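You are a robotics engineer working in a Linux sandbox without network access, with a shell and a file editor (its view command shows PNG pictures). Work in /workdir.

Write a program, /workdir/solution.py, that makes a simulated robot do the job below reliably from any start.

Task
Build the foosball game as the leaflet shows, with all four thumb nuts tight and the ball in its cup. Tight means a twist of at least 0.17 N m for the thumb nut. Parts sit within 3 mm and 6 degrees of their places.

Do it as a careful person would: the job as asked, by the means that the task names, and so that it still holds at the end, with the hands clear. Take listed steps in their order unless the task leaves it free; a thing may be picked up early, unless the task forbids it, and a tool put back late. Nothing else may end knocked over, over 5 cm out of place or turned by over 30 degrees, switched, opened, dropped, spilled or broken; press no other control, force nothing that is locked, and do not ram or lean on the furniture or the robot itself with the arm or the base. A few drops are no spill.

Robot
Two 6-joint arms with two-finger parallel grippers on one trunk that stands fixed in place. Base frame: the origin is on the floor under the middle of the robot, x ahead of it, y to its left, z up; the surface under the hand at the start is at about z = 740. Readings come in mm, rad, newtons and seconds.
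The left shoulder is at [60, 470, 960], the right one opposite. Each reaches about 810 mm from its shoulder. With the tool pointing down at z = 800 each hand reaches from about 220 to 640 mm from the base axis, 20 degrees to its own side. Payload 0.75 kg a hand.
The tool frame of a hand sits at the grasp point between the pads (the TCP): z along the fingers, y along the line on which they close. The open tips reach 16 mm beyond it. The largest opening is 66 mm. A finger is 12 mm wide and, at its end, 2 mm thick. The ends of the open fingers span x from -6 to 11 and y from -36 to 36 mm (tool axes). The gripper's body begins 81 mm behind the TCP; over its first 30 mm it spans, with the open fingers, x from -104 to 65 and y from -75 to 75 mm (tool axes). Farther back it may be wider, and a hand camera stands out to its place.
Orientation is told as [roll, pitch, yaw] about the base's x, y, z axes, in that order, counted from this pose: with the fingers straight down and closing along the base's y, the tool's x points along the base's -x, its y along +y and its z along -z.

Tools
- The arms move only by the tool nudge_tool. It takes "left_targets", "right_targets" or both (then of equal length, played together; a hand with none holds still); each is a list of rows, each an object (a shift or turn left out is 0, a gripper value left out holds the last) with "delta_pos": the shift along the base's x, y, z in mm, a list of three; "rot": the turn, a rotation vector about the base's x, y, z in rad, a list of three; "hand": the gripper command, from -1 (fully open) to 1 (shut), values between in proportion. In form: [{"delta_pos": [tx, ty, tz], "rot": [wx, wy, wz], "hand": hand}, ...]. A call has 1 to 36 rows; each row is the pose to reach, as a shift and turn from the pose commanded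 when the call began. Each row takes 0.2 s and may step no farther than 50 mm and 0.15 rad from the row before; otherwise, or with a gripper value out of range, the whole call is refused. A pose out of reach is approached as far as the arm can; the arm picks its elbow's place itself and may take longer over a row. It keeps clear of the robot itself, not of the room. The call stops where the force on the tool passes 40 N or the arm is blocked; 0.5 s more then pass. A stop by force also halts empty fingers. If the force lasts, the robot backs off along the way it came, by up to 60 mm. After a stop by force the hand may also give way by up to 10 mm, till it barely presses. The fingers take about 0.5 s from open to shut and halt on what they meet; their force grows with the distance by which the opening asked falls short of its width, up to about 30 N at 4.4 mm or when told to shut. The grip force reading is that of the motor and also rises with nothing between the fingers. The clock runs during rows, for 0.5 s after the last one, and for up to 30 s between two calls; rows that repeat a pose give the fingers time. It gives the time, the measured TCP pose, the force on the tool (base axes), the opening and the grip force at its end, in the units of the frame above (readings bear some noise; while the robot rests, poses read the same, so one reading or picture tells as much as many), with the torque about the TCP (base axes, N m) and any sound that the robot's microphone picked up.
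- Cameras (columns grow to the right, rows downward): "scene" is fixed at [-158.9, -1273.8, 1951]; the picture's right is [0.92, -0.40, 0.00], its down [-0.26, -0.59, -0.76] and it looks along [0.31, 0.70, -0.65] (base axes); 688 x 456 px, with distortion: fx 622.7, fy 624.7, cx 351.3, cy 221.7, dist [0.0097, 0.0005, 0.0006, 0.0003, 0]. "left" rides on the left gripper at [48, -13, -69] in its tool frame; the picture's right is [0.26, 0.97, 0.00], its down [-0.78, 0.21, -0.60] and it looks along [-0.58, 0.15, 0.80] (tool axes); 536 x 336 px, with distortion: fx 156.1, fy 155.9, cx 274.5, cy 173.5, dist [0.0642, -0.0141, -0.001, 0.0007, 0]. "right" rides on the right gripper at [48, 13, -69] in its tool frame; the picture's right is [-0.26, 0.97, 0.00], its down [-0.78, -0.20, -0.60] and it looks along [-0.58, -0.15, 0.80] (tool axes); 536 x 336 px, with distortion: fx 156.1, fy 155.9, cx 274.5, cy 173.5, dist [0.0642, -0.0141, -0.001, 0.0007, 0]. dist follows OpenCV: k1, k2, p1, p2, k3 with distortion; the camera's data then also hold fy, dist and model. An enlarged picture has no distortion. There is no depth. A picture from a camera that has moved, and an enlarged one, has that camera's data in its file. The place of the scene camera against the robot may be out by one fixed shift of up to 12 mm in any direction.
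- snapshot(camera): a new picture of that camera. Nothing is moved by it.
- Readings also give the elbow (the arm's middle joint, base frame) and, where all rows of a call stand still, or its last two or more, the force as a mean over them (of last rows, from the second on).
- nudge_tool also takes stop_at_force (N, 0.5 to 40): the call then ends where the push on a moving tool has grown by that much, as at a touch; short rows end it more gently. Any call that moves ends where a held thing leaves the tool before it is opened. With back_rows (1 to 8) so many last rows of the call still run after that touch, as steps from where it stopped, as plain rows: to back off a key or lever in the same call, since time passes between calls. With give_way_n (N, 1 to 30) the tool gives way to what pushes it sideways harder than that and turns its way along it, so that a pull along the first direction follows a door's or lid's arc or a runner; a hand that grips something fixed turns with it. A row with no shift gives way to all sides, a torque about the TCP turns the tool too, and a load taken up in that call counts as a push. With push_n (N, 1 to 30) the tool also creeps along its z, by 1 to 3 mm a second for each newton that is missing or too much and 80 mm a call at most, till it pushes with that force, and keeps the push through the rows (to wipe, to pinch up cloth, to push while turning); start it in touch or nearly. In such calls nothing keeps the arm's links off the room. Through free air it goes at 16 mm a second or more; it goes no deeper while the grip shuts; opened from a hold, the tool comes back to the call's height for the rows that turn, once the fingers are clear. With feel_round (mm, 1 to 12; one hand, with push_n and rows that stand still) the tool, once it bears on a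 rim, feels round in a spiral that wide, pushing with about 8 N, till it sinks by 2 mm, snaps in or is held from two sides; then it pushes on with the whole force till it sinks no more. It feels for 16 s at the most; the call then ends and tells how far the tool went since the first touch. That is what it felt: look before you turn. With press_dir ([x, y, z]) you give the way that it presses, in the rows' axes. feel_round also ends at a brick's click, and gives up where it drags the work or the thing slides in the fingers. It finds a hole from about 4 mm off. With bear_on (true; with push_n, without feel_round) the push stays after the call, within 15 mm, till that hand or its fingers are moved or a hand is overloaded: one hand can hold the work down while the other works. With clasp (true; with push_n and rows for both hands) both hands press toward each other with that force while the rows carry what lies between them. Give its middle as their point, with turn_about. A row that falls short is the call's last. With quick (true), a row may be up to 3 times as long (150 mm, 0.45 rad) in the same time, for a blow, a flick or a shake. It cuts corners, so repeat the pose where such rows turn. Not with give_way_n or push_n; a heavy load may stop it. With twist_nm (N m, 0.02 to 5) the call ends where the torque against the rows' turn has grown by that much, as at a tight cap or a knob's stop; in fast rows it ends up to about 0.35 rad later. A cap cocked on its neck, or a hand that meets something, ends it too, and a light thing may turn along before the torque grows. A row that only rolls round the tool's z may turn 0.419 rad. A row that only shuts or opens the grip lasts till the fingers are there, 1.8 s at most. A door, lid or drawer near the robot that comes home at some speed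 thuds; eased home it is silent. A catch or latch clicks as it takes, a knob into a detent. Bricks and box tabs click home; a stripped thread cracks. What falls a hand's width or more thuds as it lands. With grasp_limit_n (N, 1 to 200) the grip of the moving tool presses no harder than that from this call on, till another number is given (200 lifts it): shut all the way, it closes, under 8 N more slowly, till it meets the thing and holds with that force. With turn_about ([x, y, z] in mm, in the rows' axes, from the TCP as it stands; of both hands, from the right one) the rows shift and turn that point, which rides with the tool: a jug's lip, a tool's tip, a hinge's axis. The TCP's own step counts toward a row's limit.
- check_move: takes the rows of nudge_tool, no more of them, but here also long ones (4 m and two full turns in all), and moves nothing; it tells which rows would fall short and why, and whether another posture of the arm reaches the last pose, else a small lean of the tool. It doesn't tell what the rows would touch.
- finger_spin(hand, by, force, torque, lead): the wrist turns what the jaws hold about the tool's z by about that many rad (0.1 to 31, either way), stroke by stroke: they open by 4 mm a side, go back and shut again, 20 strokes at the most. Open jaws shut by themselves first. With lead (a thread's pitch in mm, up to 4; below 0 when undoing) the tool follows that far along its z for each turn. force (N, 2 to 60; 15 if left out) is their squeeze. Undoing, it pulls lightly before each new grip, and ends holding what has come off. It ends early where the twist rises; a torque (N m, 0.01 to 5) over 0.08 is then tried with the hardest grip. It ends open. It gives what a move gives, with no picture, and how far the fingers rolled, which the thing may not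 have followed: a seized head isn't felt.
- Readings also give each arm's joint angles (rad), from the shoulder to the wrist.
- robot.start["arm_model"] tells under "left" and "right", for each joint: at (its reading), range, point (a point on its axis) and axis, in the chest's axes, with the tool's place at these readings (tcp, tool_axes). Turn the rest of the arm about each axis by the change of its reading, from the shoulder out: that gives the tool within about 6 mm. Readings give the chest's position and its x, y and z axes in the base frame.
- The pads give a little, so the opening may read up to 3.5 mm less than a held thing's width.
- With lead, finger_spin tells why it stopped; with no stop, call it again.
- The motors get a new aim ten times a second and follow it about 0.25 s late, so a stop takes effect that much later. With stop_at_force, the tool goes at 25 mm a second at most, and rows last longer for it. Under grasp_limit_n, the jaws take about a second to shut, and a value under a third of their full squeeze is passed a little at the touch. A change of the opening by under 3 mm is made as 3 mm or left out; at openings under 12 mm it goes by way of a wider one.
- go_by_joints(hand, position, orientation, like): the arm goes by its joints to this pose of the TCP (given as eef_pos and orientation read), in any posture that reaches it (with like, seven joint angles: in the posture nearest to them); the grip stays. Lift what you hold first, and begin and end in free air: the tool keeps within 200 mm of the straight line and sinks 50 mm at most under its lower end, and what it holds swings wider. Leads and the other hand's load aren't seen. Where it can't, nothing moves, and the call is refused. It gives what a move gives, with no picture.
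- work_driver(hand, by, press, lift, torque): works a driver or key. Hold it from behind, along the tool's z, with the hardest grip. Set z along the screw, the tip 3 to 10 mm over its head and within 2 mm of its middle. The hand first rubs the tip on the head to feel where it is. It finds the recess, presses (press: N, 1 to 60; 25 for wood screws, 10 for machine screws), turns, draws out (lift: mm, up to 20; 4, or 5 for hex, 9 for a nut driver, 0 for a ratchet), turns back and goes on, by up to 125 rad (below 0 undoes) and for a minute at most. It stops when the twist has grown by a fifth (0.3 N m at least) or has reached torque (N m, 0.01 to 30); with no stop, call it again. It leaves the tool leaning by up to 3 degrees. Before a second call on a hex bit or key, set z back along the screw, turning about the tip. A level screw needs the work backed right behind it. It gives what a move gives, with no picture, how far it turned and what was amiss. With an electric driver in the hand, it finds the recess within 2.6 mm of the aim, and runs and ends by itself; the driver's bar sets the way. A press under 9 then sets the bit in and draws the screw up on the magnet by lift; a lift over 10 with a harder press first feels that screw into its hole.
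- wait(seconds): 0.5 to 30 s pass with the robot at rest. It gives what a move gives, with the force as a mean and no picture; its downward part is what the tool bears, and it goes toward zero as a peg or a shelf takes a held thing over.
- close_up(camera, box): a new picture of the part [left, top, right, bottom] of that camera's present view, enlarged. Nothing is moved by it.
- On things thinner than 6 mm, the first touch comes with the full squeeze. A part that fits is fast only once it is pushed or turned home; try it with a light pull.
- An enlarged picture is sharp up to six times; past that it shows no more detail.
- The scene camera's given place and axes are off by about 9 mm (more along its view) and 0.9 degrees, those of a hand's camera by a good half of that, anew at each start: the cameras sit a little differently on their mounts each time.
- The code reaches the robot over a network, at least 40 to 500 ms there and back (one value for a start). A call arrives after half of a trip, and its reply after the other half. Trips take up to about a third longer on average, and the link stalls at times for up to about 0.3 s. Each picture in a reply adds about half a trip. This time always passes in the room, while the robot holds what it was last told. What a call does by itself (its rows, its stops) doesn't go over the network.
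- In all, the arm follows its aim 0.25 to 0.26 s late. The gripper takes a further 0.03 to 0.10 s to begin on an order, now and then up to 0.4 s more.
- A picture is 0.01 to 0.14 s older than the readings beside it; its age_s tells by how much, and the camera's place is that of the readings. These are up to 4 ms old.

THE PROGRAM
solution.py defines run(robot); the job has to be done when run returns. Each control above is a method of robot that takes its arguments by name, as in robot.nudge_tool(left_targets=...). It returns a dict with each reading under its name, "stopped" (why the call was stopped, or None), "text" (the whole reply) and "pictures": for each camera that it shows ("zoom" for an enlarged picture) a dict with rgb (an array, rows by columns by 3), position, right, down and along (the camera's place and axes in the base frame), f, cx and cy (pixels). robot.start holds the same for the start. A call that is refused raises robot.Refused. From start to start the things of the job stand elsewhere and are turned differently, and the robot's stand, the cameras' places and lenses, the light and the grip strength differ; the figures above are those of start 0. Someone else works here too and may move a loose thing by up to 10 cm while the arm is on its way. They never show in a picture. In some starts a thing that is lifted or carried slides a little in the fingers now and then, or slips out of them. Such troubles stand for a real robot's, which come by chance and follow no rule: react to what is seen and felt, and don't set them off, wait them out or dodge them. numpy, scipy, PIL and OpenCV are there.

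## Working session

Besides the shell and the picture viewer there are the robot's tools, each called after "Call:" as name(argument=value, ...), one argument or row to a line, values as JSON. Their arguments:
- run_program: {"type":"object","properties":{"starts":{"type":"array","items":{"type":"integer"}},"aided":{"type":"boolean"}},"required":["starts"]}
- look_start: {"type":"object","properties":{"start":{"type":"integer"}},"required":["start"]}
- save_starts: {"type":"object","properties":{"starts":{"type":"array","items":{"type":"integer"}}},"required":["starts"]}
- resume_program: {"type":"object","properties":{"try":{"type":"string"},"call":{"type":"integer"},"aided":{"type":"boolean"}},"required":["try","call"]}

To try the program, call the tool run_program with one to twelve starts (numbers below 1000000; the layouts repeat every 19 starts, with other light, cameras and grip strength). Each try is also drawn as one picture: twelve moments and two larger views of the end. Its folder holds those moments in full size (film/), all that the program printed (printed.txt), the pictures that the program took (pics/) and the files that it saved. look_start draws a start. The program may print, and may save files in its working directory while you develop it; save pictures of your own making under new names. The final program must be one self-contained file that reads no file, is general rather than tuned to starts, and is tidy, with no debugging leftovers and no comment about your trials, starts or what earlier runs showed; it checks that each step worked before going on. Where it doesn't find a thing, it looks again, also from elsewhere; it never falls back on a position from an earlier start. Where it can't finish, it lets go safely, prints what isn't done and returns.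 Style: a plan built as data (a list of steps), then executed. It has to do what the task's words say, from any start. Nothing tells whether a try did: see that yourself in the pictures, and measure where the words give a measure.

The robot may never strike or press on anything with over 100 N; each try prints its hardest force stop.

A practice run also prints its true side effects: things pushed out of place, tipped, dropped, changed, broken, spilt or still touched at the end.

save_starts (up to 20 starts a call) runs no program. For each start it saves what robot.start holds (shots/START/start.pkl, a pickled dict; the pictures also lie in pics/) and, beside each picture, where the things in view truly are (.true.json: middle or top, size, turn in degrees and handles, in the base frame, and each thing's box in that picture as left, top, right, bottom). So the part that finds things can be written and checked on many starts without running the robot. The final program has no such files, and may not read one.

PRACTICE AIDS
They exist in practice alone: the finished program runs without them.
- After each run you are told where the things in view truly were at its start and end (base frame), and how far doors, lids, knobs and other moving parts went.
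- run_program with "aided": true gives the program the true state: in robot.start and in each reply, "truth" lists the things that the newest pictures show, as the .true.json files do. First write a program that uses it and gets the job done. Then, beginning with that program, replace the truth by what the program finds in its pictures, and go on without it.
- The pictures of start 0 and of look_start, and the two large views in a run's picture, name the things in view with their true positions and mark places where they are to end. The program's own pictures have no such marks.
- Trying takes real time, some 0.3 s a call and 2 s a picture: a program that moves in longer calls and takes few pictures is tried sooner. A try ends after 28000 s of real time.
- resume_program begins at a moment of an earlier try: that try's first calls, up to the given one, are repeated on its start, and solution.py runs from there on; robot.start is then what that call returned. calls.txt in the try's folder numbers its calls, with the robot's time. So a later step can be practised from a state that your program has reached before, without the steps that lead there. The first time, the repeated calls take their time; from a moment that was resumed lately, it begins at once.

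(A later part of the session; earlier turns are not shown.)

```bash
cd /workdir; grep -n -E "trouble|seated |leg |stop" runs/064_start112/log.txt | cut -c1-190 | head -90
```

```text
105:c119 t257 leg arm=right cost=0.65 last=True start=(517.9,-248.1,800.0|87 t10) end=(320.1,43.5,816.5|6 t9)
145:c171 t343 seated miss=[[-2.2, 0.4, 3.3], [-2.2, -0.8, 1.3]]
146:c171 t343 trouble text=the goal is not in its seat
151:c184 t373 seated miss=[[-6.1, 0.5, 4.1], [-6.5, -1.4, -0.8]]
160:c195 t421 leg arm=left cost=0.77 last=True start=(327.9,43.1,820.2|94 t14) end=(333.3,42.7,819.0|96 t0)
204:c248 t507 seated miss=[[-0.7, 1.0, -0.1], [-0.7, 1.1, -0.2]]
365:c415 t822 leg arm=right cost=4.12 last=False start=(515.0,-313.7,799.8|87 t9) end=(404.1,7.3,819.5|-1 t9)
378:c444 t878 leg arm=left cost=0.73 last=True start=(401.7,8.7,819.5|-2 t12) end=(461.3,254.4,816.5|-91 t9)
665:c637 t1206 reply stopped=stopped in row 6 (left hand): the force on the tool passed its limit at 42 N (the readings are from after the stop); the commanded pose is now the measured one s
666:c638 t1207 trouble text=the left arm was stopped: stopped in row 6 (left hand): the force on the tool passed its limit at 42 N (the readings are from after the stop); the commanded pose 
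679:c663 t1262 leg arm=left cost=0.67 last=True start=(613.0,277.2,793.3|-90 t10) end=(451.9,255.6,816.5|-90 t9)
741:c727 t1350 seated miss=[[-5.2, -0.8, 3.8], [-5.4, -1.2, -0.0]]
742:c727 t1350 trouble text=the goal is not in its seat
747:c738 t1372 seated miss=[[-6.8, 0.6, 4.4], [-7.2, -0.5, -0.7]]
788:c789 t1482 leg arm=left cost=0.63 last=True start=(427.2,247.2,819.4|-2 t10) end=(426.9,243.8,819.0|-2 t0)
828:c838 t1548 seated miss=[[-0.1, -0.6, -0.6], [-0.1, -0.8, -0.9]]
840:c845 t1576 leg arm=left cost=0.091 last=True start=(537.8,386.2,804.8|12 t1) end=(442.0,126.6,821.7|178 t0)
872:c886 t1647 seated miss=[[-0.5, 0.6, -0.0], [-0.5, -0.7, 1.6]]
881:c892 t1668 leg arm=left cost=0.66 last=True start=(517.4,487.2,804.3|-167 t12) end=(437.0,-12.4,821.1|-1 t12)
903:c929 t1732 seated miss=[[-1.4, 0.2, 0.4], [-1.4, -0.1, 1.6]]
913:c936 t1759 leg arm=left cost=0.097 last=True start=(559.8,444.1,804.8|-168 t2) end=(406.3,57.5,821.7|-2 t0)
933:c972 t1820 seated miss=[[-0.6, 0.7, 1.0], [-0.6, -0.3, 1.1]]
944:c979 t1848 leg arm=left cost=0.13 last=True start=(586.3,345.9,805.2|-168 t10) end=(405.3,197.7,821.7|-2 t0)
970:c1016 t1907 seated miss=[[1.4, 0.1, 1.0], [1.4, 0.0, 1.5]]
990:c1023 t1934 leg arm=right cost=1.66 last=True start=(479.3,-132.5,771.7|-176 t16) end=(344.2,67.9,840.8|-92 t18)
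1014:c1062 t1995 seated miss=[[-0.0, -0.4, 0.9], [-0.0, 0.0, 1.3]]
1073:c1110 t2096 leg arm=right cost=4.61 last=True start=(513.6,-181.7,771.5|175 t37) end=(507.2,21.1,839.9|-95 t36)
1103:c1152 t2170 seated miss=[[0.3, 0.2, 0.8], [0.3, 0.6, 1.0]]
1121:c1159 t2195 leg arm=right cost=0.000 last=True start=(410.6,-284.0,766.1|-72 t0) end=(348.6,-2.3,858.4|-140 t0)
1150:c1203 t2260 seated miss=[[-0.2, 0.8, 0.1], [-0.2, 0.8, 0.2]]
1158:c1213 t2292 stroke stopped=False angle=2.79 moment=[0.26, -0.15, 0.05]
1165:c1224 t2312 stroke stopped=False angle=2.80 moment=[-0.27, 0.34, -0.01]
1170:c1233 t2327 stroke stopped=False angle=2.79 moment=[-0.24, 0.3, -0.04]
1176:c1243 t2346 stroke stopped=False angle=2.79 moment=[-0.19, 0.34, 0.01]
1183:c1254 t2366 stroke stopped=False angle=2.79 moment=[-0.13, -0.08, 0.06]
1190:c1265 t2386 stroke stopped=False angle=2.79 moment=[0.16, 0.04, 0.01]
1227:c1299 t2442 leg arm=right cost=3.19 last=True start=(457.6,-288.4,766.3|41 t35) end=(356.9,133.8,858.5|-125 t36)
1444:c1462 t2703 seated miss=[[0.1, 0.1, 0.7], [0.1, 0.1, 0.8]]
1452:c1471 t2728 stroke stopped=False angle=2.79 moment=[-0.19, -0.11, 0.0]
1458:c1481 t2746 stroke stopped=False angle=2.79 moment=[-0.06, -0.02, 0.06]
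1464:c1491 t2765 stroke stopped=False angle=2.79 moment=[0.08, -0.07, 0.04]
1471:c1502 t2786 stroke stopped=False angle=2.79 moment=[0.24, 0.18, 0.03]
1547:c1586 t2906 leg arm=right cost=4.00 last=False start=(426.8,-342.7,763.3|38 t10) end=(417.1,-13.1,790.2|-95 t9)
1559:c1613 t2965 leg arm=left cost=0.50 last=True start=(417.1,-18.4,786.3|85 t8) end=(513.7,121.8,858.7|115 t9)
1602:c1665 t3044 seated miss=[[-0.3, -0.4, 0.0], [-0.3, -0.4, 0.0]]
1617:c1688 t3098 stroke stopped=False angle=2.80 moment=[-0.13, -0.32, 0.07]
1624:c1699 t3118 stroke stopped=False angle=2.80 moment=[0.3, 0.16, 0.01]
1629:c1708 t3134 stroke stopped=False angle=2.79 moment=[0.31, 0.19, 0.01]
1636:c1719 t3154 stroke stopped=False angle=2.79 moment=[0.2, 0.04, 0.0]
1643:c1730 t3174 stroke stopped=False angle=2.79 moment=[0.25, 0.14, 0.0]
1650:c1741 t3195 stroke stopped=False angle=2.79 moment=[0.15, -0.15, 0.04]
1882:c1983 t3589 leg arm=right cost=0.003 last=True start=(411.3,-227.4,766.7|-87 t2) end=(455.9,-73.5,858.4|69 t0)
1915:c2029 t3657 seated miss=[[0.4, -0.1, 0.0], [0.4, -0.1, 0.0]]
1922:c2038 t3682 stroke stopped=False angle=2.79 moment=[0.12, -0.17, 0.05]
1929:c2049 t3702 stroke stopped=False angle=2.79 moment=[0.11, -0.17, 0.02]
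1936:c2060 t3722 stroke stopped=False angle=2.80 moment=[-0.18, 0.31, 0.01]
1943:c2071 t3742 stroke stopped=False angle=2.80 moment=[0.08, -0.17, 0.04]
1948:c2080 t3758 stroke stopped=False angle=2.79 moment=[-0.12, 0.38, 0.02]
2083:c2214 t3960 trouble text=no hand can bring a blue score bar to its seat
2377:c2504 t4431 leg arm=right cost=4.09 last=True start=(625.4,-305.8,763.9|87 t36) end=(370.6,126.6,836.7|44 t36)
2439:c2564 t4540 seated miss=[[0.1, -1.0, 0.4], [0.1, -0.0, -0.2]]
2474:c2594 t4598 leg arm=right cost=3.23 last=True start=(580.4,-297.1,766.3|-92 t27) end=(558.1,-27.3,840.5|-134 t27)
2486:c2611 t4626 trouble text=the red score bar can't be seated as it is held
2517:c2649 t4701 leg arm=right cost=4.20 last=True start=(589.5,-426.8,760.0|-72 t36) end=(565.8,-23.0,841.5|-133 t36)
2531:c2672 t4747 trouble text=the right hand is not near its aim
2550:c2693 t4787 leg arm=right cost=4.24 last=True start=(548.6,-423.4,760.1|-67 t36) end=(566.5,-22.8,841.5|-133 t36)
2580:c2734 t4866 seated miss=[[-0.7, -0.2, 0.7], [-0.7, 0.0, -0.2]]
2595:c2741 t4884 leg arm=right cost=7.88 last=False start=(667.8,-272.5,767.3|-7 t16) end=(348.8,-10.3,759.1|32 t18)
2608:c2768 t4938 leg arm=left cost=2.40 last=True start=(355.3,-9.6,760.0|47 t8) end=(547.8,165.4,824.9|-133 t9)
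2630:c2801 t5000 seated miss=[[-0.5, -0.8, 0.5], [-0.5, -0.8, 0.5]]
```

```bash
cd /workdir; sed -n 378,420p runs/064_start112/log.txt | cut -c1-170; echo ...; sed -n 640,680p runs/064_start112/log.txt | cut -c1-200
```

```text
c444 t878 leg arm=left cost=0.73 last=True start=(401.7,8.7,819.5|-2 t12) end=(461.3,254.4,816.5|-91 t9)
c451 t898 #122 goal share=0.83 count=315.80 weakest=0.82 at=(416.4,11.5,772.8|178 t0)
c454 t903 dipped miss=[ 0.01  0.24 -0.02 -1.55 -1.28 -1.2 ] joints=[-0.14  0.25 -0.26 -0.2   0.16 -0.04] side=[1, 1, 1, 1, -1, 1] bias=[ 0.17  0.5  -1.52 -0.19  1.15  0.2
c454 t903 close in miss=[-1.75  1.33  0.95]
c455 t906 dipped miss=[-0.05  0.02 -0.16  0.02  0.02 -1.8 ] joints=[ 0.02  0.08  0.2  -0.04 -0.33  0.15] side=[1, 1, 1, 1, -1, 1] bias=[ 0.24  0.38 -1.38 -0.09  1.07  0.2
c455 t906 close in miss=[-0.27  0.02  1.78]
c457 t909 shut opening=53.40 miss=[-0.05 -0.02 -0.31  0.88  0.67  1.34]
c458 t911 lifted rise=28.62
c460 t911 #123 goal share=0.74 count=349.10 weakest=0.74 at=(417.3,11.9,802.3|178 t1)
c464 t922 #124 goal share=0.71 count=174.00 weakest=0.65 at=(462.0,240.4,843.5|90 t4)
c464 t922 #125 cabinet share=0.86 count=342.98 at=(457.9,90.7,740.0|89 t0)
c467 t925 #126 goal share=0.70 count=416.00 weakest=0.68 at=(464.2,246.5,831.7|88 t3)
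c467 t925 #127 cabinet share=0.81 count=412.68 at=(458.0,91.1,739.6|89 t0)
c468 t929 dipped miss=[-0.3  -0.32 -0.28  2.67 -0.38  1.53] joints=[ 0.17  0.11 -0.46 -0.21  0.03  0.56] side=[1, 1, 1, -1, -1, 1] bias=[ 0.02  0.06 -0.95  0.06  0.66 -0.
c468 t929 dip aim=[0. 0. 0.] tried=[-0.56 -2.9  -0.  ] height=4.09
c469 t931 dipped miss=[-0.   -0.    0.    0.91 -0.76  1.84] joints=[-0.04  0.03 -0.44  0.05  0.4  -0.13] side=[1, 1, 1, -1, -1, 1] bias=[-0.09 -0.01 -0.66  0.19  0.64 -0.
c469 t931 dip aim=[0. 0. 0.] tried=[-0.74 -0.93  0.  ] height=4.34
c470 t933 dipped miss=[-0.17 -0.1  -0.09  1.57  0.53  1.62] joints=[ 0.2  -0.01 -0.3  -0.15  0.21  0.34] side=[1, 1, 1, -1, -1, 1] bias=[-0.06 -0.02 -0.44  0.17  0.45 -0.
c470 t933 dip aim=[0. 0. 0.] tried=[ 0.42 -1.63 -0.  ] height=4.16
c471 t935 dipped miss=[ 0.34  0.27 -0.12 -2.22  0.72 -2.53] joints=[-0.12  0.05  0.42  0.23 -0.09 -0.09] side=[1, 1, 1, -1, -1, 1] bias=[-0.17 -0.02 -0.29  0.24  0.34 -0.
c471 t935 dip aim=[0. 0. 0.] tried=[ 0.96  2.52 -0.  ] height=-0.11
c472 t938 dipped miss=[-0.29 -0.1  -0.1  -0.24  0.52  1.71] joints=[ 0.16 -0.32  0.19 -0.3  -0.02  0.4 ] side=[1, 1, 1, -1, -1, 1] bias=[-0.09 -0.05 -0.57  0.09  0.4  -0.
c472 t938 dip aim=[0. 0. 0.] tried=[ 0.27  0.19 -0.  ] height=4.28
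c473 t940 peck height=3.80 offset=[-1.43 -4.12 -0.  ]
c475 t940 #128 goal share=0.80 count=329.10 weakest=0.80 at=(465.8,240.7,826.0|88 t2)
c475 t940 #129 cabinet share=0.85 count=347.68 at=(458.1,90.7,740.1|89 t0)
c475 t940 seen height=5.16 offset=[-1.83 -4.49 -0.01]
c476 t944 dipped miss=[-0.17 -0.13  0.15  1.4   0.19  2.33] joints=[ 0.14 -0.11 -0.29 -0.1   0.22  0.  ] side=[1, 1, 1, -1, -1, 1] bias=[-0.16  0.09 -0.65  0.22  0.41 -0.
c476 t944 dip aim=[0. 0. 0.] tried=[ 0.06 -1.56  0.  ] height=4.87
c477 t946 dipped miss=[ 0.23  0.37  0.04 -2.18 -1.23 -3.32] joints=[-0.29  0.27  0.23  0.09 -0.14 -0.35] side=[1, 1, 1, -1, -1, 1] bias=[-0.24  0.15 -0.48  0.28  0.28 -0.
c477 t946 dip aim=[0. 0. 0.] tried=[-1.07  2.48  0.  ] height=-0.87
c478 t948 dipped miss=[-0.17 -0.23 -0.12  1.2   0.18  2.53] joints=[ 0.12 -0.19 -0.2  -0.08  0.15  0.26] side=[1, 1, 1, -1, -1, 1] bias=[-0.02 -0.05 -0.66  0.21  0.39 -0.
c478 t948 dip aim=[0. 0. 0.] tried=[ 0.05 -1.38 -0.  ] height=5.07
c479 t950 dipped miss=[-0.35 -0.51 -0.07  2.19 -0.13  2.33] joints=[ 0.16 -0.18 -0.15 -0.19 -0.23  0.36] side=[1, 1, 1, -1, -1, 1] bias=[-0.09  0.06 -0.54  0.26  0.3  -0.
c479 t950 dip aim=[0. 0. 0.] tried=[-0.39 -2.64 -0.  ] height=4.90
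c480 t953 dipped miss=[ 0.06  0.38 -0.13 -1.09 -0.62 -2.44] joints=[-0.08  0.31  0.   -0.11  0.07  0.09] side=[1, 1, 1, -1, -1, 1] bias=[-0.19  0.18 -0.44  0.38  0.44 -0.
c480 t953 dip aim=[0. 0. 0.] tried=[-0.59  1.46 -0.  ] height=0.058
c481 t954 peck height=-4.12 offset=[-0.33  1.25  0.  ]
c483 t954 #130 goal share=0.79 count=383.60 weakest=0.76 at=(460.0,241.8,818.0|89 t0)
c483 t954 #131 cabinet share=0.88 count=332.02 at=(458.1,90.4,740.3|89 t0)
c483 t954 seen height=-3.82 offset=[-0.61  1.13  0.01]
c484 t957 peck height=-8.20 offset=[0.57 1.04 0.01]
c486 t957 #132 goal share=0.67 count=173.00 weakest=0.65 at=(459.8,242.5,813.7|89 t2)
...
c622 t1178 seen height=3.05 offset=[-1.05  0.25  0.01]
c623 t1181 dipped miss=[-0.07 -0.04 -0.    0.38  0.6   0.22] joints=[ 0.12 -0.01 -0.   -0.08  0.04  0.18] side=[1, 1, 1, -1, -1, 1] bias=[-0.24 -0.06 -0.62  0.55  0.44 -1.06]
c623 t1181 dip aim=[-0.28  2.06  0.01] tried=[0.26 1.64 0.01] height=2.73
c624 t1183 peck height=2.35 offset=[-1.38  1.45  0.01]
c626 t1183 #182 goal share=0.74 count=163.00 weakest=0.75 at=(451.9,242.9,776.9|91 t1)
c626 t1183 #183 cabinet share=0.82 count=342.34 at=(454.6,92.3,739.7|90 t0)
c626 t1183 seen height=4.47 offset=[-1.28  1.43  0.01]
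c627 t1187 dipped miss=[-0.13  0.27  0.09  0.53 -2.08  1.49] joints=[-0.17  0.08 -0.48  0.07  0.47 -0.57] side=[1, 1, 1, -1, -1, 1] bias=[-0.29 -0.06 -0.62  0.58  0.43 -1.13]
c627 t1187 dip aim=[ 0.28  1.55 -0.  ] tried=[-1.92  1.26 -0.  ] height=4.02
c628 t1189 dipped miss=[-0.24 -0.03  0.12 -0.12  0.08  1.88] joints=[ 0.09 -0.27  0.12 -0.25  0.12  0.1 ] side=[1, 1, 1, -1, -1, 1] bias=[-0.19 -0.1  -0.36  0.54  0.17 -0.81]
c628 t1189 dip aim=[ 0.28  1.55 -0.  ] tried=[ 0.15  1.62 -0.  ] height=4.43
c629 t1191 peck height=3.18 offset=[-3.26  0.19  0.  ]
c631 t1191 #184 goal share=0.68 count=173.00 weakest=0.69 at=(452.5,241.0,779.7|91 t3)
c631 t1191 #185 cabinet share=0.82 count=336.44 at=(454.5,92.3,739.8|91 t0)
c631 t1191 seen height=7.78 offset=[-3.17  0.65  0.  ]
c632 t1195 dipped miss=[-0.19 -0.38 -0.13  0.32  0.21  4.54] joints=[ 0.08 -0.65  0.11 -0.01  0.21  0.13] side=[1, 1, 1, -1, -1, 1] bias=[-0.24  0.02 -0.41  0.66  0.11 -0.86]
c632 t1195 dip aim=[ 0.28  1.55 -0.  ] tried=[ 0.33  0.96 -0.01] height=7.07
c633 t1197 dipped miss=[-0.19  0.02  0.2   0.35 -1.97  4.05] joints=[-0.17 -0.38 -0.25  0.06  0.41 -0.64] side=[1, 1, 1, -1, -1, 1] bias=[-0.29  0.51 -0.5   0.66 -0.04 -0.96]
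c633 t1197 dip aim=[ 0.28  1.55 -0.  ] tried=[-1.86  1.2  -0.  ] height=6.58
c634 t1199 dipped miss=[-0.19 -0.23 -0.08  0.64 -1.78  3.65] joints=[-0.15 -0.35 -0.2   0.01  0.25 -0.19] side=[1, 1, 1, -1, -1, 1] bias=[-0.16  0.8  -0.31  0.62 -0.35 -0.48]
c634 t1199 dip aim=[ 0.28  1.55 -0.  ] tried=[-1.66  0.76 -0.01] height=6.18
c635 t1202 dipped miss=[-0.59 -0.12  0.04  0.7  -1.8   3.43] joints=[ 0.02 -0.28 -0.13 -0.62  0.27  0.3 ] side=[1, 1, 1, -1, -1, 1] bias=[-0.05  1.06 -0.15  0.61 -0.54 -0.33]
c635 t1202 dip aim=[ 0.28  1.55 -0.  ] tried=[-2.01  0.76 -0.  ] height=6.05
c636 t1204 dipped miss=[-0.31 -0.49  0.2   0.52 -1.81  3.25] joints=[-0.17 -0.48  0.18 -0.33 -0.32 -0.02] side=[1, 1, 1, -1, -1, 1] bias=[-0.06  1.27 -0.06  1.07 -0.74 -0.55]
c636 t1204 dip aim=[ 0.28  1.55 -0.  ] tried=[-1.8   0.61 -0.  ] height=5.80
c637 t1206 reply stopped=stopped in row 6 (left hand): the force on the tool passed its limit at 42 N (the readings are from after the stop); the commanded pose is now the measured one sound=None
c638 t1207 trouble text=the left arm was stopped: stopped in row 6 (left hand): the force on the tool passed its limit at 42 N (the readings are from after the stop); the commanded pose is now the mea
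c642 t1214 #186 goal share=0.71 count=163.00 weakest=0.70 at=(606.5,261.6,758.7|90 t1)
c644 t1218 dipped miss=[-0.64 -0.4   0.35  0.97  0.    9.73] joints=[ 0.18 -1.13  0.45 -0.54  0.15 -0.04] side=[1, 1, 1, -1, -1, 1] bias=[-0.12  0.16 -0.44  0.08  0.31 -0.22]
c645 t1220 down at=(611.5,256.8,754.2|91 t2) place=(606.0,259.0,740.0|91 t0) opening=65.00
c653 t1234 #187 cabinet share=0.82 count=262.50 at=(453.1,91.1,740.0|90 t0)
c653 t1234 series total=51.68 series=[]
c655 t1242 #188 cabinet share=0.83 count=267.12 at=(453.2,90.9,739.9|90 t0)
c655 t1242 reviewed kind=goal share=0.77 count=73.10 shows=True
c659 t1250 #189 kept kind=goal quality=0.84 at=(612.1,263.5,743.1|91 t1)
c661 t1254 #190 goal share=0.79 count=255.60 weakest=0.79 at=(612.6,261.8,742.8|90 t1)
c661 t1254 #191 mesh side=-1 mesh=0.005 at=(612.6,261.8,742.8|90 t1)
c663 t1262 #192 goal share=0.96 count=142.80 weakest=0.97 at=(612.9,263.2,742.1|90 t1)
c663 t1262 #193 mesh side=1 mesh=0.014 at=(612.9,263.2,742.1|90 t1)
c663 t1262 leg arm=left cost=0.67 last=True start=(613.0,277.2,793.3|-90 t10) end=(451.9,255.6,816.5|-90 t9)
c668 t1271 #194 goal share=0.95 count=274.00 weakest=0.93 at=(613.3,260.0,741.8|91 t4)
```

```bash
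cd /workdir; sed -n 112,210p src/n_hands.py
```

```text
        views += [arm.look(round_about(apply(tool, EZ * 10), size)) for size in (45, 160)[:1 + (thing.kind.shape.reach > 40)]]
        doubt = arm.doubt(thing.pose[:3, 3]) + loose_doubt(thing.kind, thing.pose, 5, 2.5, views[1].eye)
        if not self.refit(views, thing, doubt, 0.27):
            raise Trouble(f"the {thing.kind.name} is not as it was")
        return turns_from(thing.pose, leg.start) < 8 * DEG and norm((thing.pose - leg.start)[:3, 3]) < 7

    def take(self, leg):
        arm, thing = leg.arm, leg.thing
        self.close_in(arm, leg.tool, leg.openings[0], (leg.openings[0] - leg.width) / 6)
        if thing.middle[2] > TABLE + RAIL_TOP:
            self.shut_higher(arm, leg.openings[0], leg.width)
        thing.pose = thing.pose @ leg.taking
        self.load, grasped = Load(arm, thing, leg.width), arm.tool
        record("shut", None, opening=arm.opening, miss=difference(arm.tool, thing.pose @ leg.grasp))
        if not self.load.held:
            raise Trouble(f"the fingers did not get the {thing.kind.name}")
        self.lift()
        record("lifted", None, rise=arm.tool[2, 3] - grasped[2, 3])
        if arm.tool[2, 3] < grasped[2, 3] + 18:
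            arm.glide(grasped, 6, free=False)
            self.let_go(arm, leg.openings[0])
            raise Trouble(f"the {thing.kind.name} does not come free")
        self.sight_load(self.close_looks(arm, 12, (35, 160)), 3.0)

    def lift(self):
        """Lifts the held thing a little, and draws it out from under a rod or rail."""
        arm, thing, table = self.load.arm, self.load.thing, self.table
        bulk = apply(arm.tool, np.vstack([opened(arm.opening), apply(self.load.hold, thing.kind.skin)])) + EZ * 10
        if thing.kind.shape.reach < 70 and Relief([other.body for other in table.seated.values()]).gap(bulk, 2) < 0:
            shifts = np.array([spin[:3, 0] * distance for distance in range(6, 66, 6) for spin in spins(12)])
            for shift in shifts[table.relief(thing).gap(bulk + shifts[:, None], 4) > 0][:1]:
                arm.glide(arm.within_reach(shifted(arm.tool, 1.2 * shift + EZ * 10)), 6)
        arm.glide(arm.within_reach(shifted(arm.tool, EZ * 28)), 6)

    def sight_load(self, views, slide):
        """Sees how the thing sits in the fingers; it has likely slid by about `slide`, but may have gone farther.

        A held ball shows little of its outline and needs no fine aim, so only a good match counts for it.
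        """
        load = self.load
        thing, tool, best = load.thing, load.arm.tool, 0.56 * (load.thing.kind is BALL and load.held)
        before, turns = tool @ load.hold, np.array([0.7, 2 if thing.kind.shape.reach > 30 else 0.7, 0.5])
        for size in (slide, 7.0) * load.held:
            thing.pose = before
            doubt = spread(turns * size, np.array([1, 0.4, 1]) * size, tool, apply(tool, PAD) - before[:3, 3])
            share = self.refit(views, thing, doubt)
            if share > best + 0.08 and thing.spans(apply(tool, PAD - 4 * EZ), 5):
                best, load.hold = share, inverse(tool) @ thing.pose
            if best > 0.62:
                break
        thing.pose = tool @ load.hold
        if not best:
            raise Trouble(f"the {thing.kind.name} does not sit in the fingers as it should")

    # Putting down.

    def set_down(self, place, grasp, opening):
        """Puts the held thing down in a free spot, also if it is hard to make out in the fingers."""
        load, table = self.load, self.table
        arm, local = load.arm, inverse(table.cabinet.pose) @ place
        tool = load.feasible(place, grasp, table.relief(load.thing)) @ inverse(load.hold)
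        self.go(arm, arm.within_reach(shifted(tool, EZ * 22)), load)
        with contextlib.suppress(Trouble):
            if place[2, 3] > TABLE + WALL_TOP:
                place = self.sight_both(1.5) @ local
            else:
                self.sight_load(self.close_looks(arm, 12, (35, 160)), 1.5)
        place = load.feasible(place, grasp, table.relief(load.thing))
        arm.glide(shifted(place @ inverse(load.hold), EZ * 13), 8)
        arm.dip(shifted(place @ inverse(load.hold), EZ * 5))
        underneath = abs(arm.tool[2, 1]) > 0.65
        arm.sink((arm.tool @ load.hold)[2, 3] - place[2, 3] + (5 if underneath else 2))
        record("down", None, at=arm.tool @ load.hold, place=place, opening=opening)
        load.thing.pose = load.thing.kind.settled(place)[1]
        self.let_go(arm, opening, underneath)

    def sight_both(self, slide=0.8):
        """The cabinet's pose and the held thing's, both from the same pictures."""
        arm = self.load.arm
        views = self.close_looks(arm, 16, (38, 160))
        self.sight_load(views, slide)
        return self.sight_cabinet(arm, views)

    def insert(self, step, end):
        """Brings the held thing over its seat, turned about like `end`, down through its gates, and lets it go."""
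        load, table = self.load, self.table
        arm, kind = load.arm, load.thing.kind
        top = max(kind.gates[0].level, 3.0)
        for rise, freedom in ((34 if kind is BALL else 20, math.pi), (10, 35 * DEG)):
            poses, costs = seatings(kind, table.cabinet.pose @ step.release, TUMBLES if kind is BALL else kind.rolls)
            turns = turns_from(poses, end)
            ends = load.ends(poses, np.where(turns <= freedom, costs + turns, np.inf), table.relief(load.thing))
            if not ends.possible[0]:
                raise Trouble(f"the {kind.name} can't be seated as it is held")
            end, target = ends.pose[0], inverse(table.cabinet.pose) @ ends.pose[0]
            over = shifted(end, EZ * (top + rise)) @ inverse(load.hold)
            if rise > 10:
                self.go(arm, arm.within_reach(over), load)
            else:
```

```bash
cd /workdir; python3 -m pyflakes solution.py 2>&1 | head; grep -n -i -E "record|debug|todo|open\(|pickle|truth|start [0-9]|trial|/workdir|/tmp" solution.py | head -20; sed -n 1,40p solution.py; cat src/h_arm.py
```

```text
python3.13: No module named pyflakes
"""Builds the table-top foosball game of the leaflet.

Every part is known as a small 3D model. The hand cameras fit these models to
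the edges in their pictures, which tells where things lie and where the hands
truly are. The job is a list of steps (PLAN); each is planned from what is seen,
carried out and checked. Lengths are in mm, poses are 4 x 4 matrices.
"""
import contextlib
import functools
import itertools
import math
from collections import Counter

import cv2
import numpy as np
from scipy.ndimage import distance_transform_edt, maximum_filter1d
from scipy.spatial import ConvexHull
from scipy.spatial.transform import Rotation

# ---------------------------------------------------------------- poses

EX, EY, EZ = np.eye(3)
DOWN = np.diag([-1.0, 1.0, -1.0])
DEG = math.pi / 180


def unit(v):
    v = np.asarray(v, float)
    return v / np.maximum(np.linalg.norm(v, axis=-1, keepdims=True), 1e-12)


def norm(v):
    return float(np.linalg.norm(v))


def wrap(angle):
    return (angle + math.pi) % (2 * math.pi) - math.pi


def turn(vector):


# ---------------------------------------------------------------- an arm with its camera

OPEN = 66.0
MIRROR = np.diag([1.0, -1.0, 1.0, 1.0])
DEAD_BAND = np.array([0.12, 0.15, 0.13, 0.17, 0.22, 0.16]) * DEG
DROOP, DRAG = 1.5 * DEG, 0.9 * DEG
ROW_SHIFT, ROW_TURN, CALL_ROWS = 48.0, 0.145, 36
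DIP, BASE_GIVE, ASTRAY = 7.0, 14.0, 6 * DEG
WORKING_POSTURE = np.array([0.0, -0.5, 1.0, 0.0, 1.1, 0.0])
ERROR_SIZES = np.r_[[0.3 * DEG] * 3, [1.5] * 3, [2 * DEG] * 6, [1.0 * DEG] * 3, [0.8 * DEG] * 3, [6.0, 6.0, 9.0]]


class Trouble(Exception):
    """Something did not go as planned; the step may be tried again."""


class OutOfReach(Trouble):
    """The robot has brought a hand only as near to its aim as it can."""


class Arm:
    """Moves one hand in true coordinates.

    The readings are off by `errors`: a twist of the base, six joint offsets, the give of
    three joints under weight, and a twist of the camera on its mount.
    """

    def __init__(self, robot, side):
        self.robot, self.side, self.sign = robot, side, 1 if side == "left" else -1
        self.link = Linkage(robot.start["arm_model"][side], robot.start["chest position"])
        self.lens = {key: value for key, value in robot.start["pictures"][side].items() if key != "rgb"}
        self.blank = View(robot.start["pictures"][side])
        self.errors, self.error_doubt = np.zeros(len(ERROR_SIZES)), np.diag(ERROR_SIZES ** 2)
        self.slack, self.bias, self.tint = np.zeros(6), np.zeros(6), np.zeros(3)
        self.note(robot.start)
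        self.aim = self.halt()
        self.given_mount = inverse(self.link.tool(self.read)) @ self.blank.pose

    def note(self, reply):
        side = self.side
        tool = pose(reply[f"{side}_eef_pos"], Rotation.from_euler("xyz", reply[f"{side}_orientation"]).as_matrix() @ DOWN)
        self.read = self.link.angles(tool) + self.slack
        self.opening, self.reply, self.just_read = float(reply[f"{side}_opening"]), reply, True
        return reply

    # From readings to true poses and back.

    @property
    def base(self):
        shoulder = pose(self.link.shoulder)
        return moved(shoulder, self.errors[:6]) @ inverse(shoulder)

    @property
    def mount(self):
        return moved(self.given_mount, self.errors[15:])

    def offsets(self, read):
        give = np.zeros(6)
        give[[1, 2, 4]] = self.errors[12:15] * self.link.sag(read)[[1, 2, 4]]
        return self.errors[6:12] + give

    def tool_at(self, read):
        return self.base @ self.link.tool(read + self.offsets(read))

    @property
    def tool(self):
        return self.tool_at(self.read)

    def reading_for(self, tool):
        angles = self.link.angles(inverse(self.base) @ tool)
        return angles - self.offsets(angles - self.errors[6:12])

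    def levers(self, read, point):
        """The twist that each error gives to something at this point that rides on the camera."""
        tool, axes, points = self.link.chain(read + self.offsets(read))
        base, tool = self.base, self.base @ tool

        def hinges(directions, through):
            return np.vstack([directions.T, np.cross(directions, point - through).T])

        def slides(directions):
            return np.vstack([np.zeros((3, 3)), directions.T])

        joints = hinges(axes @ base[:3, :3].T, apply(base, points))
        return np.hstack([hinges(np.eye(3), self.link.shoulder), slides(np.eye(3)), joints,
                          (joints * self.link.sag(read))[:, [1, 2, 4]],
                          hinges(tool[:3, :3].T, (tool @ self.mount)[:3, 3]), slides(tool[:3, :3].T)])

    def doubt(self, point):
        """How far off something at this point may appear in the camera."""
        levers = self.levers(self.read, point)
        return levers @ self.error_doubt @ levers.T + spread(0.3, 1.2, about=self.tool[:3, 3] - point)

    # Pictures.

    def fingers(self, shape=FINGER_SHADOW):
        return [(shape, flip @ pose(EY * self.opening / 2)) for flip in (np.eye(4), MIRROR)]

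    def look(self, points=None):
        """A view from the hand's camera, enlarged on these points."""
        if points is None:
            picture = self.robot.snapshot(camera=self.side)["pictures"][self.side]
        else:
            picture = self.robot.close_up(camera=self.side, box=self.frame(points))["pictures"]["zoom"]
        view = View(picture)
        read = self.link.angles(view.pose @ inverse(self.given_mount))
        if self.just_read:
            self.slack = self.slack + read - self.read
        self.read, self.just_read = read, False
        view.read, view.pose, view.tint = read, self.tool @ self.mount, self.tint
        view.fingers = [(shape, inverse(self.mount) @ place) for shape, place in self.fingers()]
        return view

    def frame(self, points):
        """The box of the camera's picture that holds these points."""
        size = self.blank.size
        local = apply(inverse(self.tool @ self.mount), points)
        flat = np.clip(local[:, :2] / np.maximum(local[:, 2:], 15), -1.8, 1.8)
        squares = np.minimum((flat ** 2).sum(1, keepdims=True), 3)
        k1, k2 = np.asarray(self.lens.get("dist", (0, 0)))[:2]
        pixels = np.clip(flat * (1 + k1 * squares + k2 * squares ** 2) * self.blank.f + self.blank.centre, 0, size)
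        low, high = pixels.min(0), pixels.max(0)
        half = size / 2 * np.clip(((high - low + 8) / size).max(), 1 / 6, 0.98)
        middle = np.clip((low + high) / 2, half, size - half)
        return [float(v) for v in (*(middle - half), *(middle + half))]

    # Moves.

    def lead(self, read, way):
        """How far the command has to run ahead of joints that move this way."""
        sag = self.link.sag(read)
        return way * (DEAD_BAND + DRAG * np.abs(sag)) - DROOP * sag + self.bias

    def halt(self):
        """What the robot commands at the start and after a stop: the pose it is in, with its weight made up for."""
        return self.read - DROOP * self.link.sag(self.read)

    def take_command(self):
        """Tells the robot outright to hold the hand where it is; rows only tell it shifts from what it commands."""
        self.aim, side = self.link.bounded(self.halt()), self.side
        tool = self.link.tool(self.aim)
        with contextlib.suppress(self.robot.Refused):
            self.note(self.robot.go_by_joints(hand=side, position=tool[:3, 3].tolist(), like=self.reply[f"{side}_joint angles"],
                                              orientation=Rotation.from_matrix(tool[:3, :3] @ DOWN).as_euler("xyz").tolist()))

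    def learn(self, miss):
        self.bias = np.clip(self.bias - miss, -3 * DEG, 3 * DEG)

    def follow(self, path, opening=None, free=True, **options):
        """Leads the joints through these readings. In free air, what they miss corrects later commands."""
        track = np.vstack([self.read, path])
        ways = np.clip((track[1:] - track[np.maximum(np.arange(len(path)) - 2, 0)]) / (0.04 * DEG), -1, 1)
        self.command([read + self.lead(read, way) for read, way in zip(path, ways)], opening, **options)
        if not free:
            return
        stray = np.abs(self.aim - self.halt()).max()
        record("followed" if stray > 3 * DEG else "tow", None, stray=(self.aim - self.halt()) / DEG * [DEG, DEG, DEG, 1, 1, 1])
        if stray > ASTRAY:
            self.take_command()
            self.bias = np.zeros(6)
            raise Trouble(f"the {self.side} hand did not get where it was sent")
        self.learn(np.where(np.abs(ways[-1]) == 1, 0.4, 0) * (self.read - path[-1]))

    def rows(self, before, after):
        """Aims from one to another, in steps that are short enough for a row each."""
        step = difference(self.link.tool(after), self.link.tool(before))
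        count = math.ceil(max(norm(step[:3]) / ROW_TURN, norm(step[3:]) / ROW_SHIFT))
        if count <= 1:
            return [after]
        marks = np.linspace(before, after, count + 1)
        return [row for pair in zip(marks, marks[1:]) for row in self.rows(*pair)]

    def nudge(self, targets, **options):
        try:
            return self.note(self.robot.nudge_tool(**{f"{self.side}_targets": targets}, **options))
        except self.robot.Refused as refusal:
            raise Trouble(f"a move of the {self.side} arm was refused: {refusal}") from refusal

    def command(self, aims, opening=None, **options):
        aims = [self.link.bounded(aim) for aim in aims]
        rows = [row for pair in zip([self.aim] + aims, aims) for row in self.rows(*pair)]
        for first in range(0, len(rows), CALL_ROWS):
            chunk, origin = rows[first:first + CALL_ROWS], self.link.tool(self.aim)
            steps = [difference(self.link.tool(aim), origin) for aim in chunk]
            targets = [{"delta_pos": step[3:].tolist(), "rot": step[:3].tolist()} for step in steps]
            if opening is not None:
                targets[0]["hand"] = float(np.clip(1 - 2 * opening / OPEN, -1, 1))
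            reply = self.nudge(targets, **options)
            self.aim = chunk[-1].copy()
            if reply["stopped"] or "out of reach" in reply["text"]:
                self.take_command()
                if reply["stopped"] or np.abs(self.aim - chunk[-1]).max() > ASTRAY / 2:
                    self.bias = np.zeros(6)
                    if reply["stopped"]:
                        raise Trouble(f"the {self.side} arm was stopped: {reply['stopped']}")
                    raise OutOfReach(f"the {self.side} arm does not reach its aim")

    def line(self, start, end, step=40.0):
        """Readings along a straight line between two tool poses."""
        twist = difference(end, start)
        count = int(max(norm(twist[3:]) / step, norm(twist[:3]) / min(0.13, step * 0.01))) + 1
        return list(np.unwrap([self.reading_for(moved(start, twist * k / count)) for k in range(count + 1)], axis=0)[1:])

    def arc(self, start, end):
        """Readings along the way on which all joints turn evenly between two tool poses."""
        a, b = self.reading_for(start), self.reading_for(end)
        marks = [self.link.tool(a + (b - a) * share) for share in np.linspace(0, 1, 9)]
        steps = np.array([difference(p, q) for p, q in zip(marks[1:], marks)])
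        count = int(8 * max(np.linalg.norm(steps[:, :3], axis=1).max() / 0.135,
                            np.linalg.norm(steps[:, 3:], axis=1).max() / 42)) + 1
        return [a + (b - a) * (k + 1) / count for k in range(count)]

    def glide(self, tool, step=40.0, **options):
        self.follow(self.line(self.tool, tool, step), **options)

    def grip(self, opening, **options):
        self.command([self.aim], opening, **options)

    def sweep(self, tool, **options):
        self.follow(self.arc(self.tool, tool), **options)

    def relax(self):
        """Takes the strain out of the joints, so that the hand won't spring when it lets go."""
        self.command([self.read + self.lead(self.read, 0)])

    def slope(self, tool, way):
        """How the readings change for each mm that the hand goes this way from a pose."""
        return wrap(self.reading_for(tool) - self.reading_for(shifted(tool, -5 * way))) / 5

    def dip(self, tool, way=-EZ):
        """Backs off and comes to a pose along `way`, with every joint from the same side each time.

        Friction then repeats itself, so what one dip misses corrects the next.
        """
        if norm(tool[:3, 3] - self.tool[:3, 3]) > 40 or turns_from(tool, self.tool) > 20 * DEG:
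            raise Trouble(f"the {self.side} hand is not near its aim")
        goal, slope = self.line(self.tool, tool)[-1], self.slope(tool, way)
        side = np.where(slope > -0.01 * DEG, 1.0, -1.0)
        slant = side * np.maximum(np.abs(slope), 0.045 * DEG)
        back = DIP + (self.tool[:3, 3] - tool[:3, 3]) @ way
        stages = [(read, -side * (np.abs(slope) > 0.01 * DEG))
                  for read in self.line(self.tool, shifted(self.tool, -way * back), 8) * int(back > 0)]
        stages += [(goal - slant * DIP, -side)] * 2 + [(goal - slant * left, side) for left in (4.5, 2.5, 0.9, 0)]
        self.command([read + self.lead(read, ways) for read, ways in stages])
        record("dipped", None, miss=difference(self.tool, tool), joints=(self.read - goal) / DEG * [DEG, DEG, DEG, 1, 1, 1], side=side.astype(int).tolist(), bias=self.bias / DEG * [DEG, DEG, DEG, 1, 1, 1])
        miss = norm(self.tool[:3, 3] - tool[:3, 3])
        if miss > 17:
            self.relax()
            raise Trouble(f"the {self.side} hand is held up")
        self.learn(np.interp(miss, (1.5, 4, 7, 20), (0.4, 0.75, 0.75, 0.25)) * (self.read - goal))

    def sink(self, depth, way=-EZ, step=1.7):
        """Goes on after a dip, or with a negative depth comes back, without looking at the readings."""
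        origin = self.link.tool(self.aim)
        way = way @ self.base[:3, :3]
        depths = np.linspace(0, depth, math.ceil(abs(depth) / step) + 1)[1:]
        self.command([self.link.angles(shifted(origin, way * d)) for d in depths])

    def haul(self, tool):
        """Drags something along a line in short stages; each makes up for part of what the joints gave before."""
        path = self.line(self.tool, tool, 9)
        strain = np.zeros(6)
        strain[0] = BASE_GIVE * (path[-1] - self.read)[0] / max(norm((tool - self.tool)[:3, 3]), 5)
        for count, read in enumerate(path + [path[-1]] * 3):
            aim = read + self.lead(read, np.clip((read - self.read) / (0.4 * DEG), -1, 1)) + strain
            self.command([(self.aim + aim) / 2, aim])
            record("hauled", None, miss=difference(self.tool, self.tool_at(read)), strain=strain / DEG * [DEG, DEG, DEG, 1, 1, 1], opening=self.opening)
            strain += 0.45 * (read - self.read)
            if count >= len(path) - 1 and norm((tool - self.tool)[:3, 3]) < 5:
                break

    def roll(self, angle, step, sink=0.0, **options):
        """Turns the wrist alone, in rows of `step`, while the hand sinks a little."""
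        origin, count, targets = self.link.tool(self.aim), math.ceil(abs(angle) / step), []
        for share in np.arange(1, count + 1) / count:
            end = shifted(origin @ flat_pose(0, 0, 0, angle * share), -EZ * sink * share)
            change = difference(end, origin)
            targets.append({"delta_pos": change[3:].tolist(), "rot": change[:3].tolist()})
        reply = self.nudge(targets, **options)
        self.aim = self.halt() if reply["stopped"] else self.link.angles(end)
        if "out of reach" in reply["text"]:
            self.take_command()
        return reply

    # Reach.

    def room(self, tools):
        """How well one pose or an array of them can be reached, roughly in mm to spare."""
        return self.link.room(self.link.angles(inverse(self.base) @ tools) - self.offsets(WORKING_POSTURE))

    def within_reach(self, tool, pull=0.0):
        """The pose, drawn toward the shoulder by `pull` and as much more as its reach needs."""
        inward = unit((self.link.shoulder - self.link.wrist(tool)) * [1, 1, 0])
        while norm(self.link.wrist(shifted(tool, inward * pull)) - self.link.shoulder) > self.link.longest and pull < 400:
            pull += 2
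        return shifted(tool, inward * pull)
```

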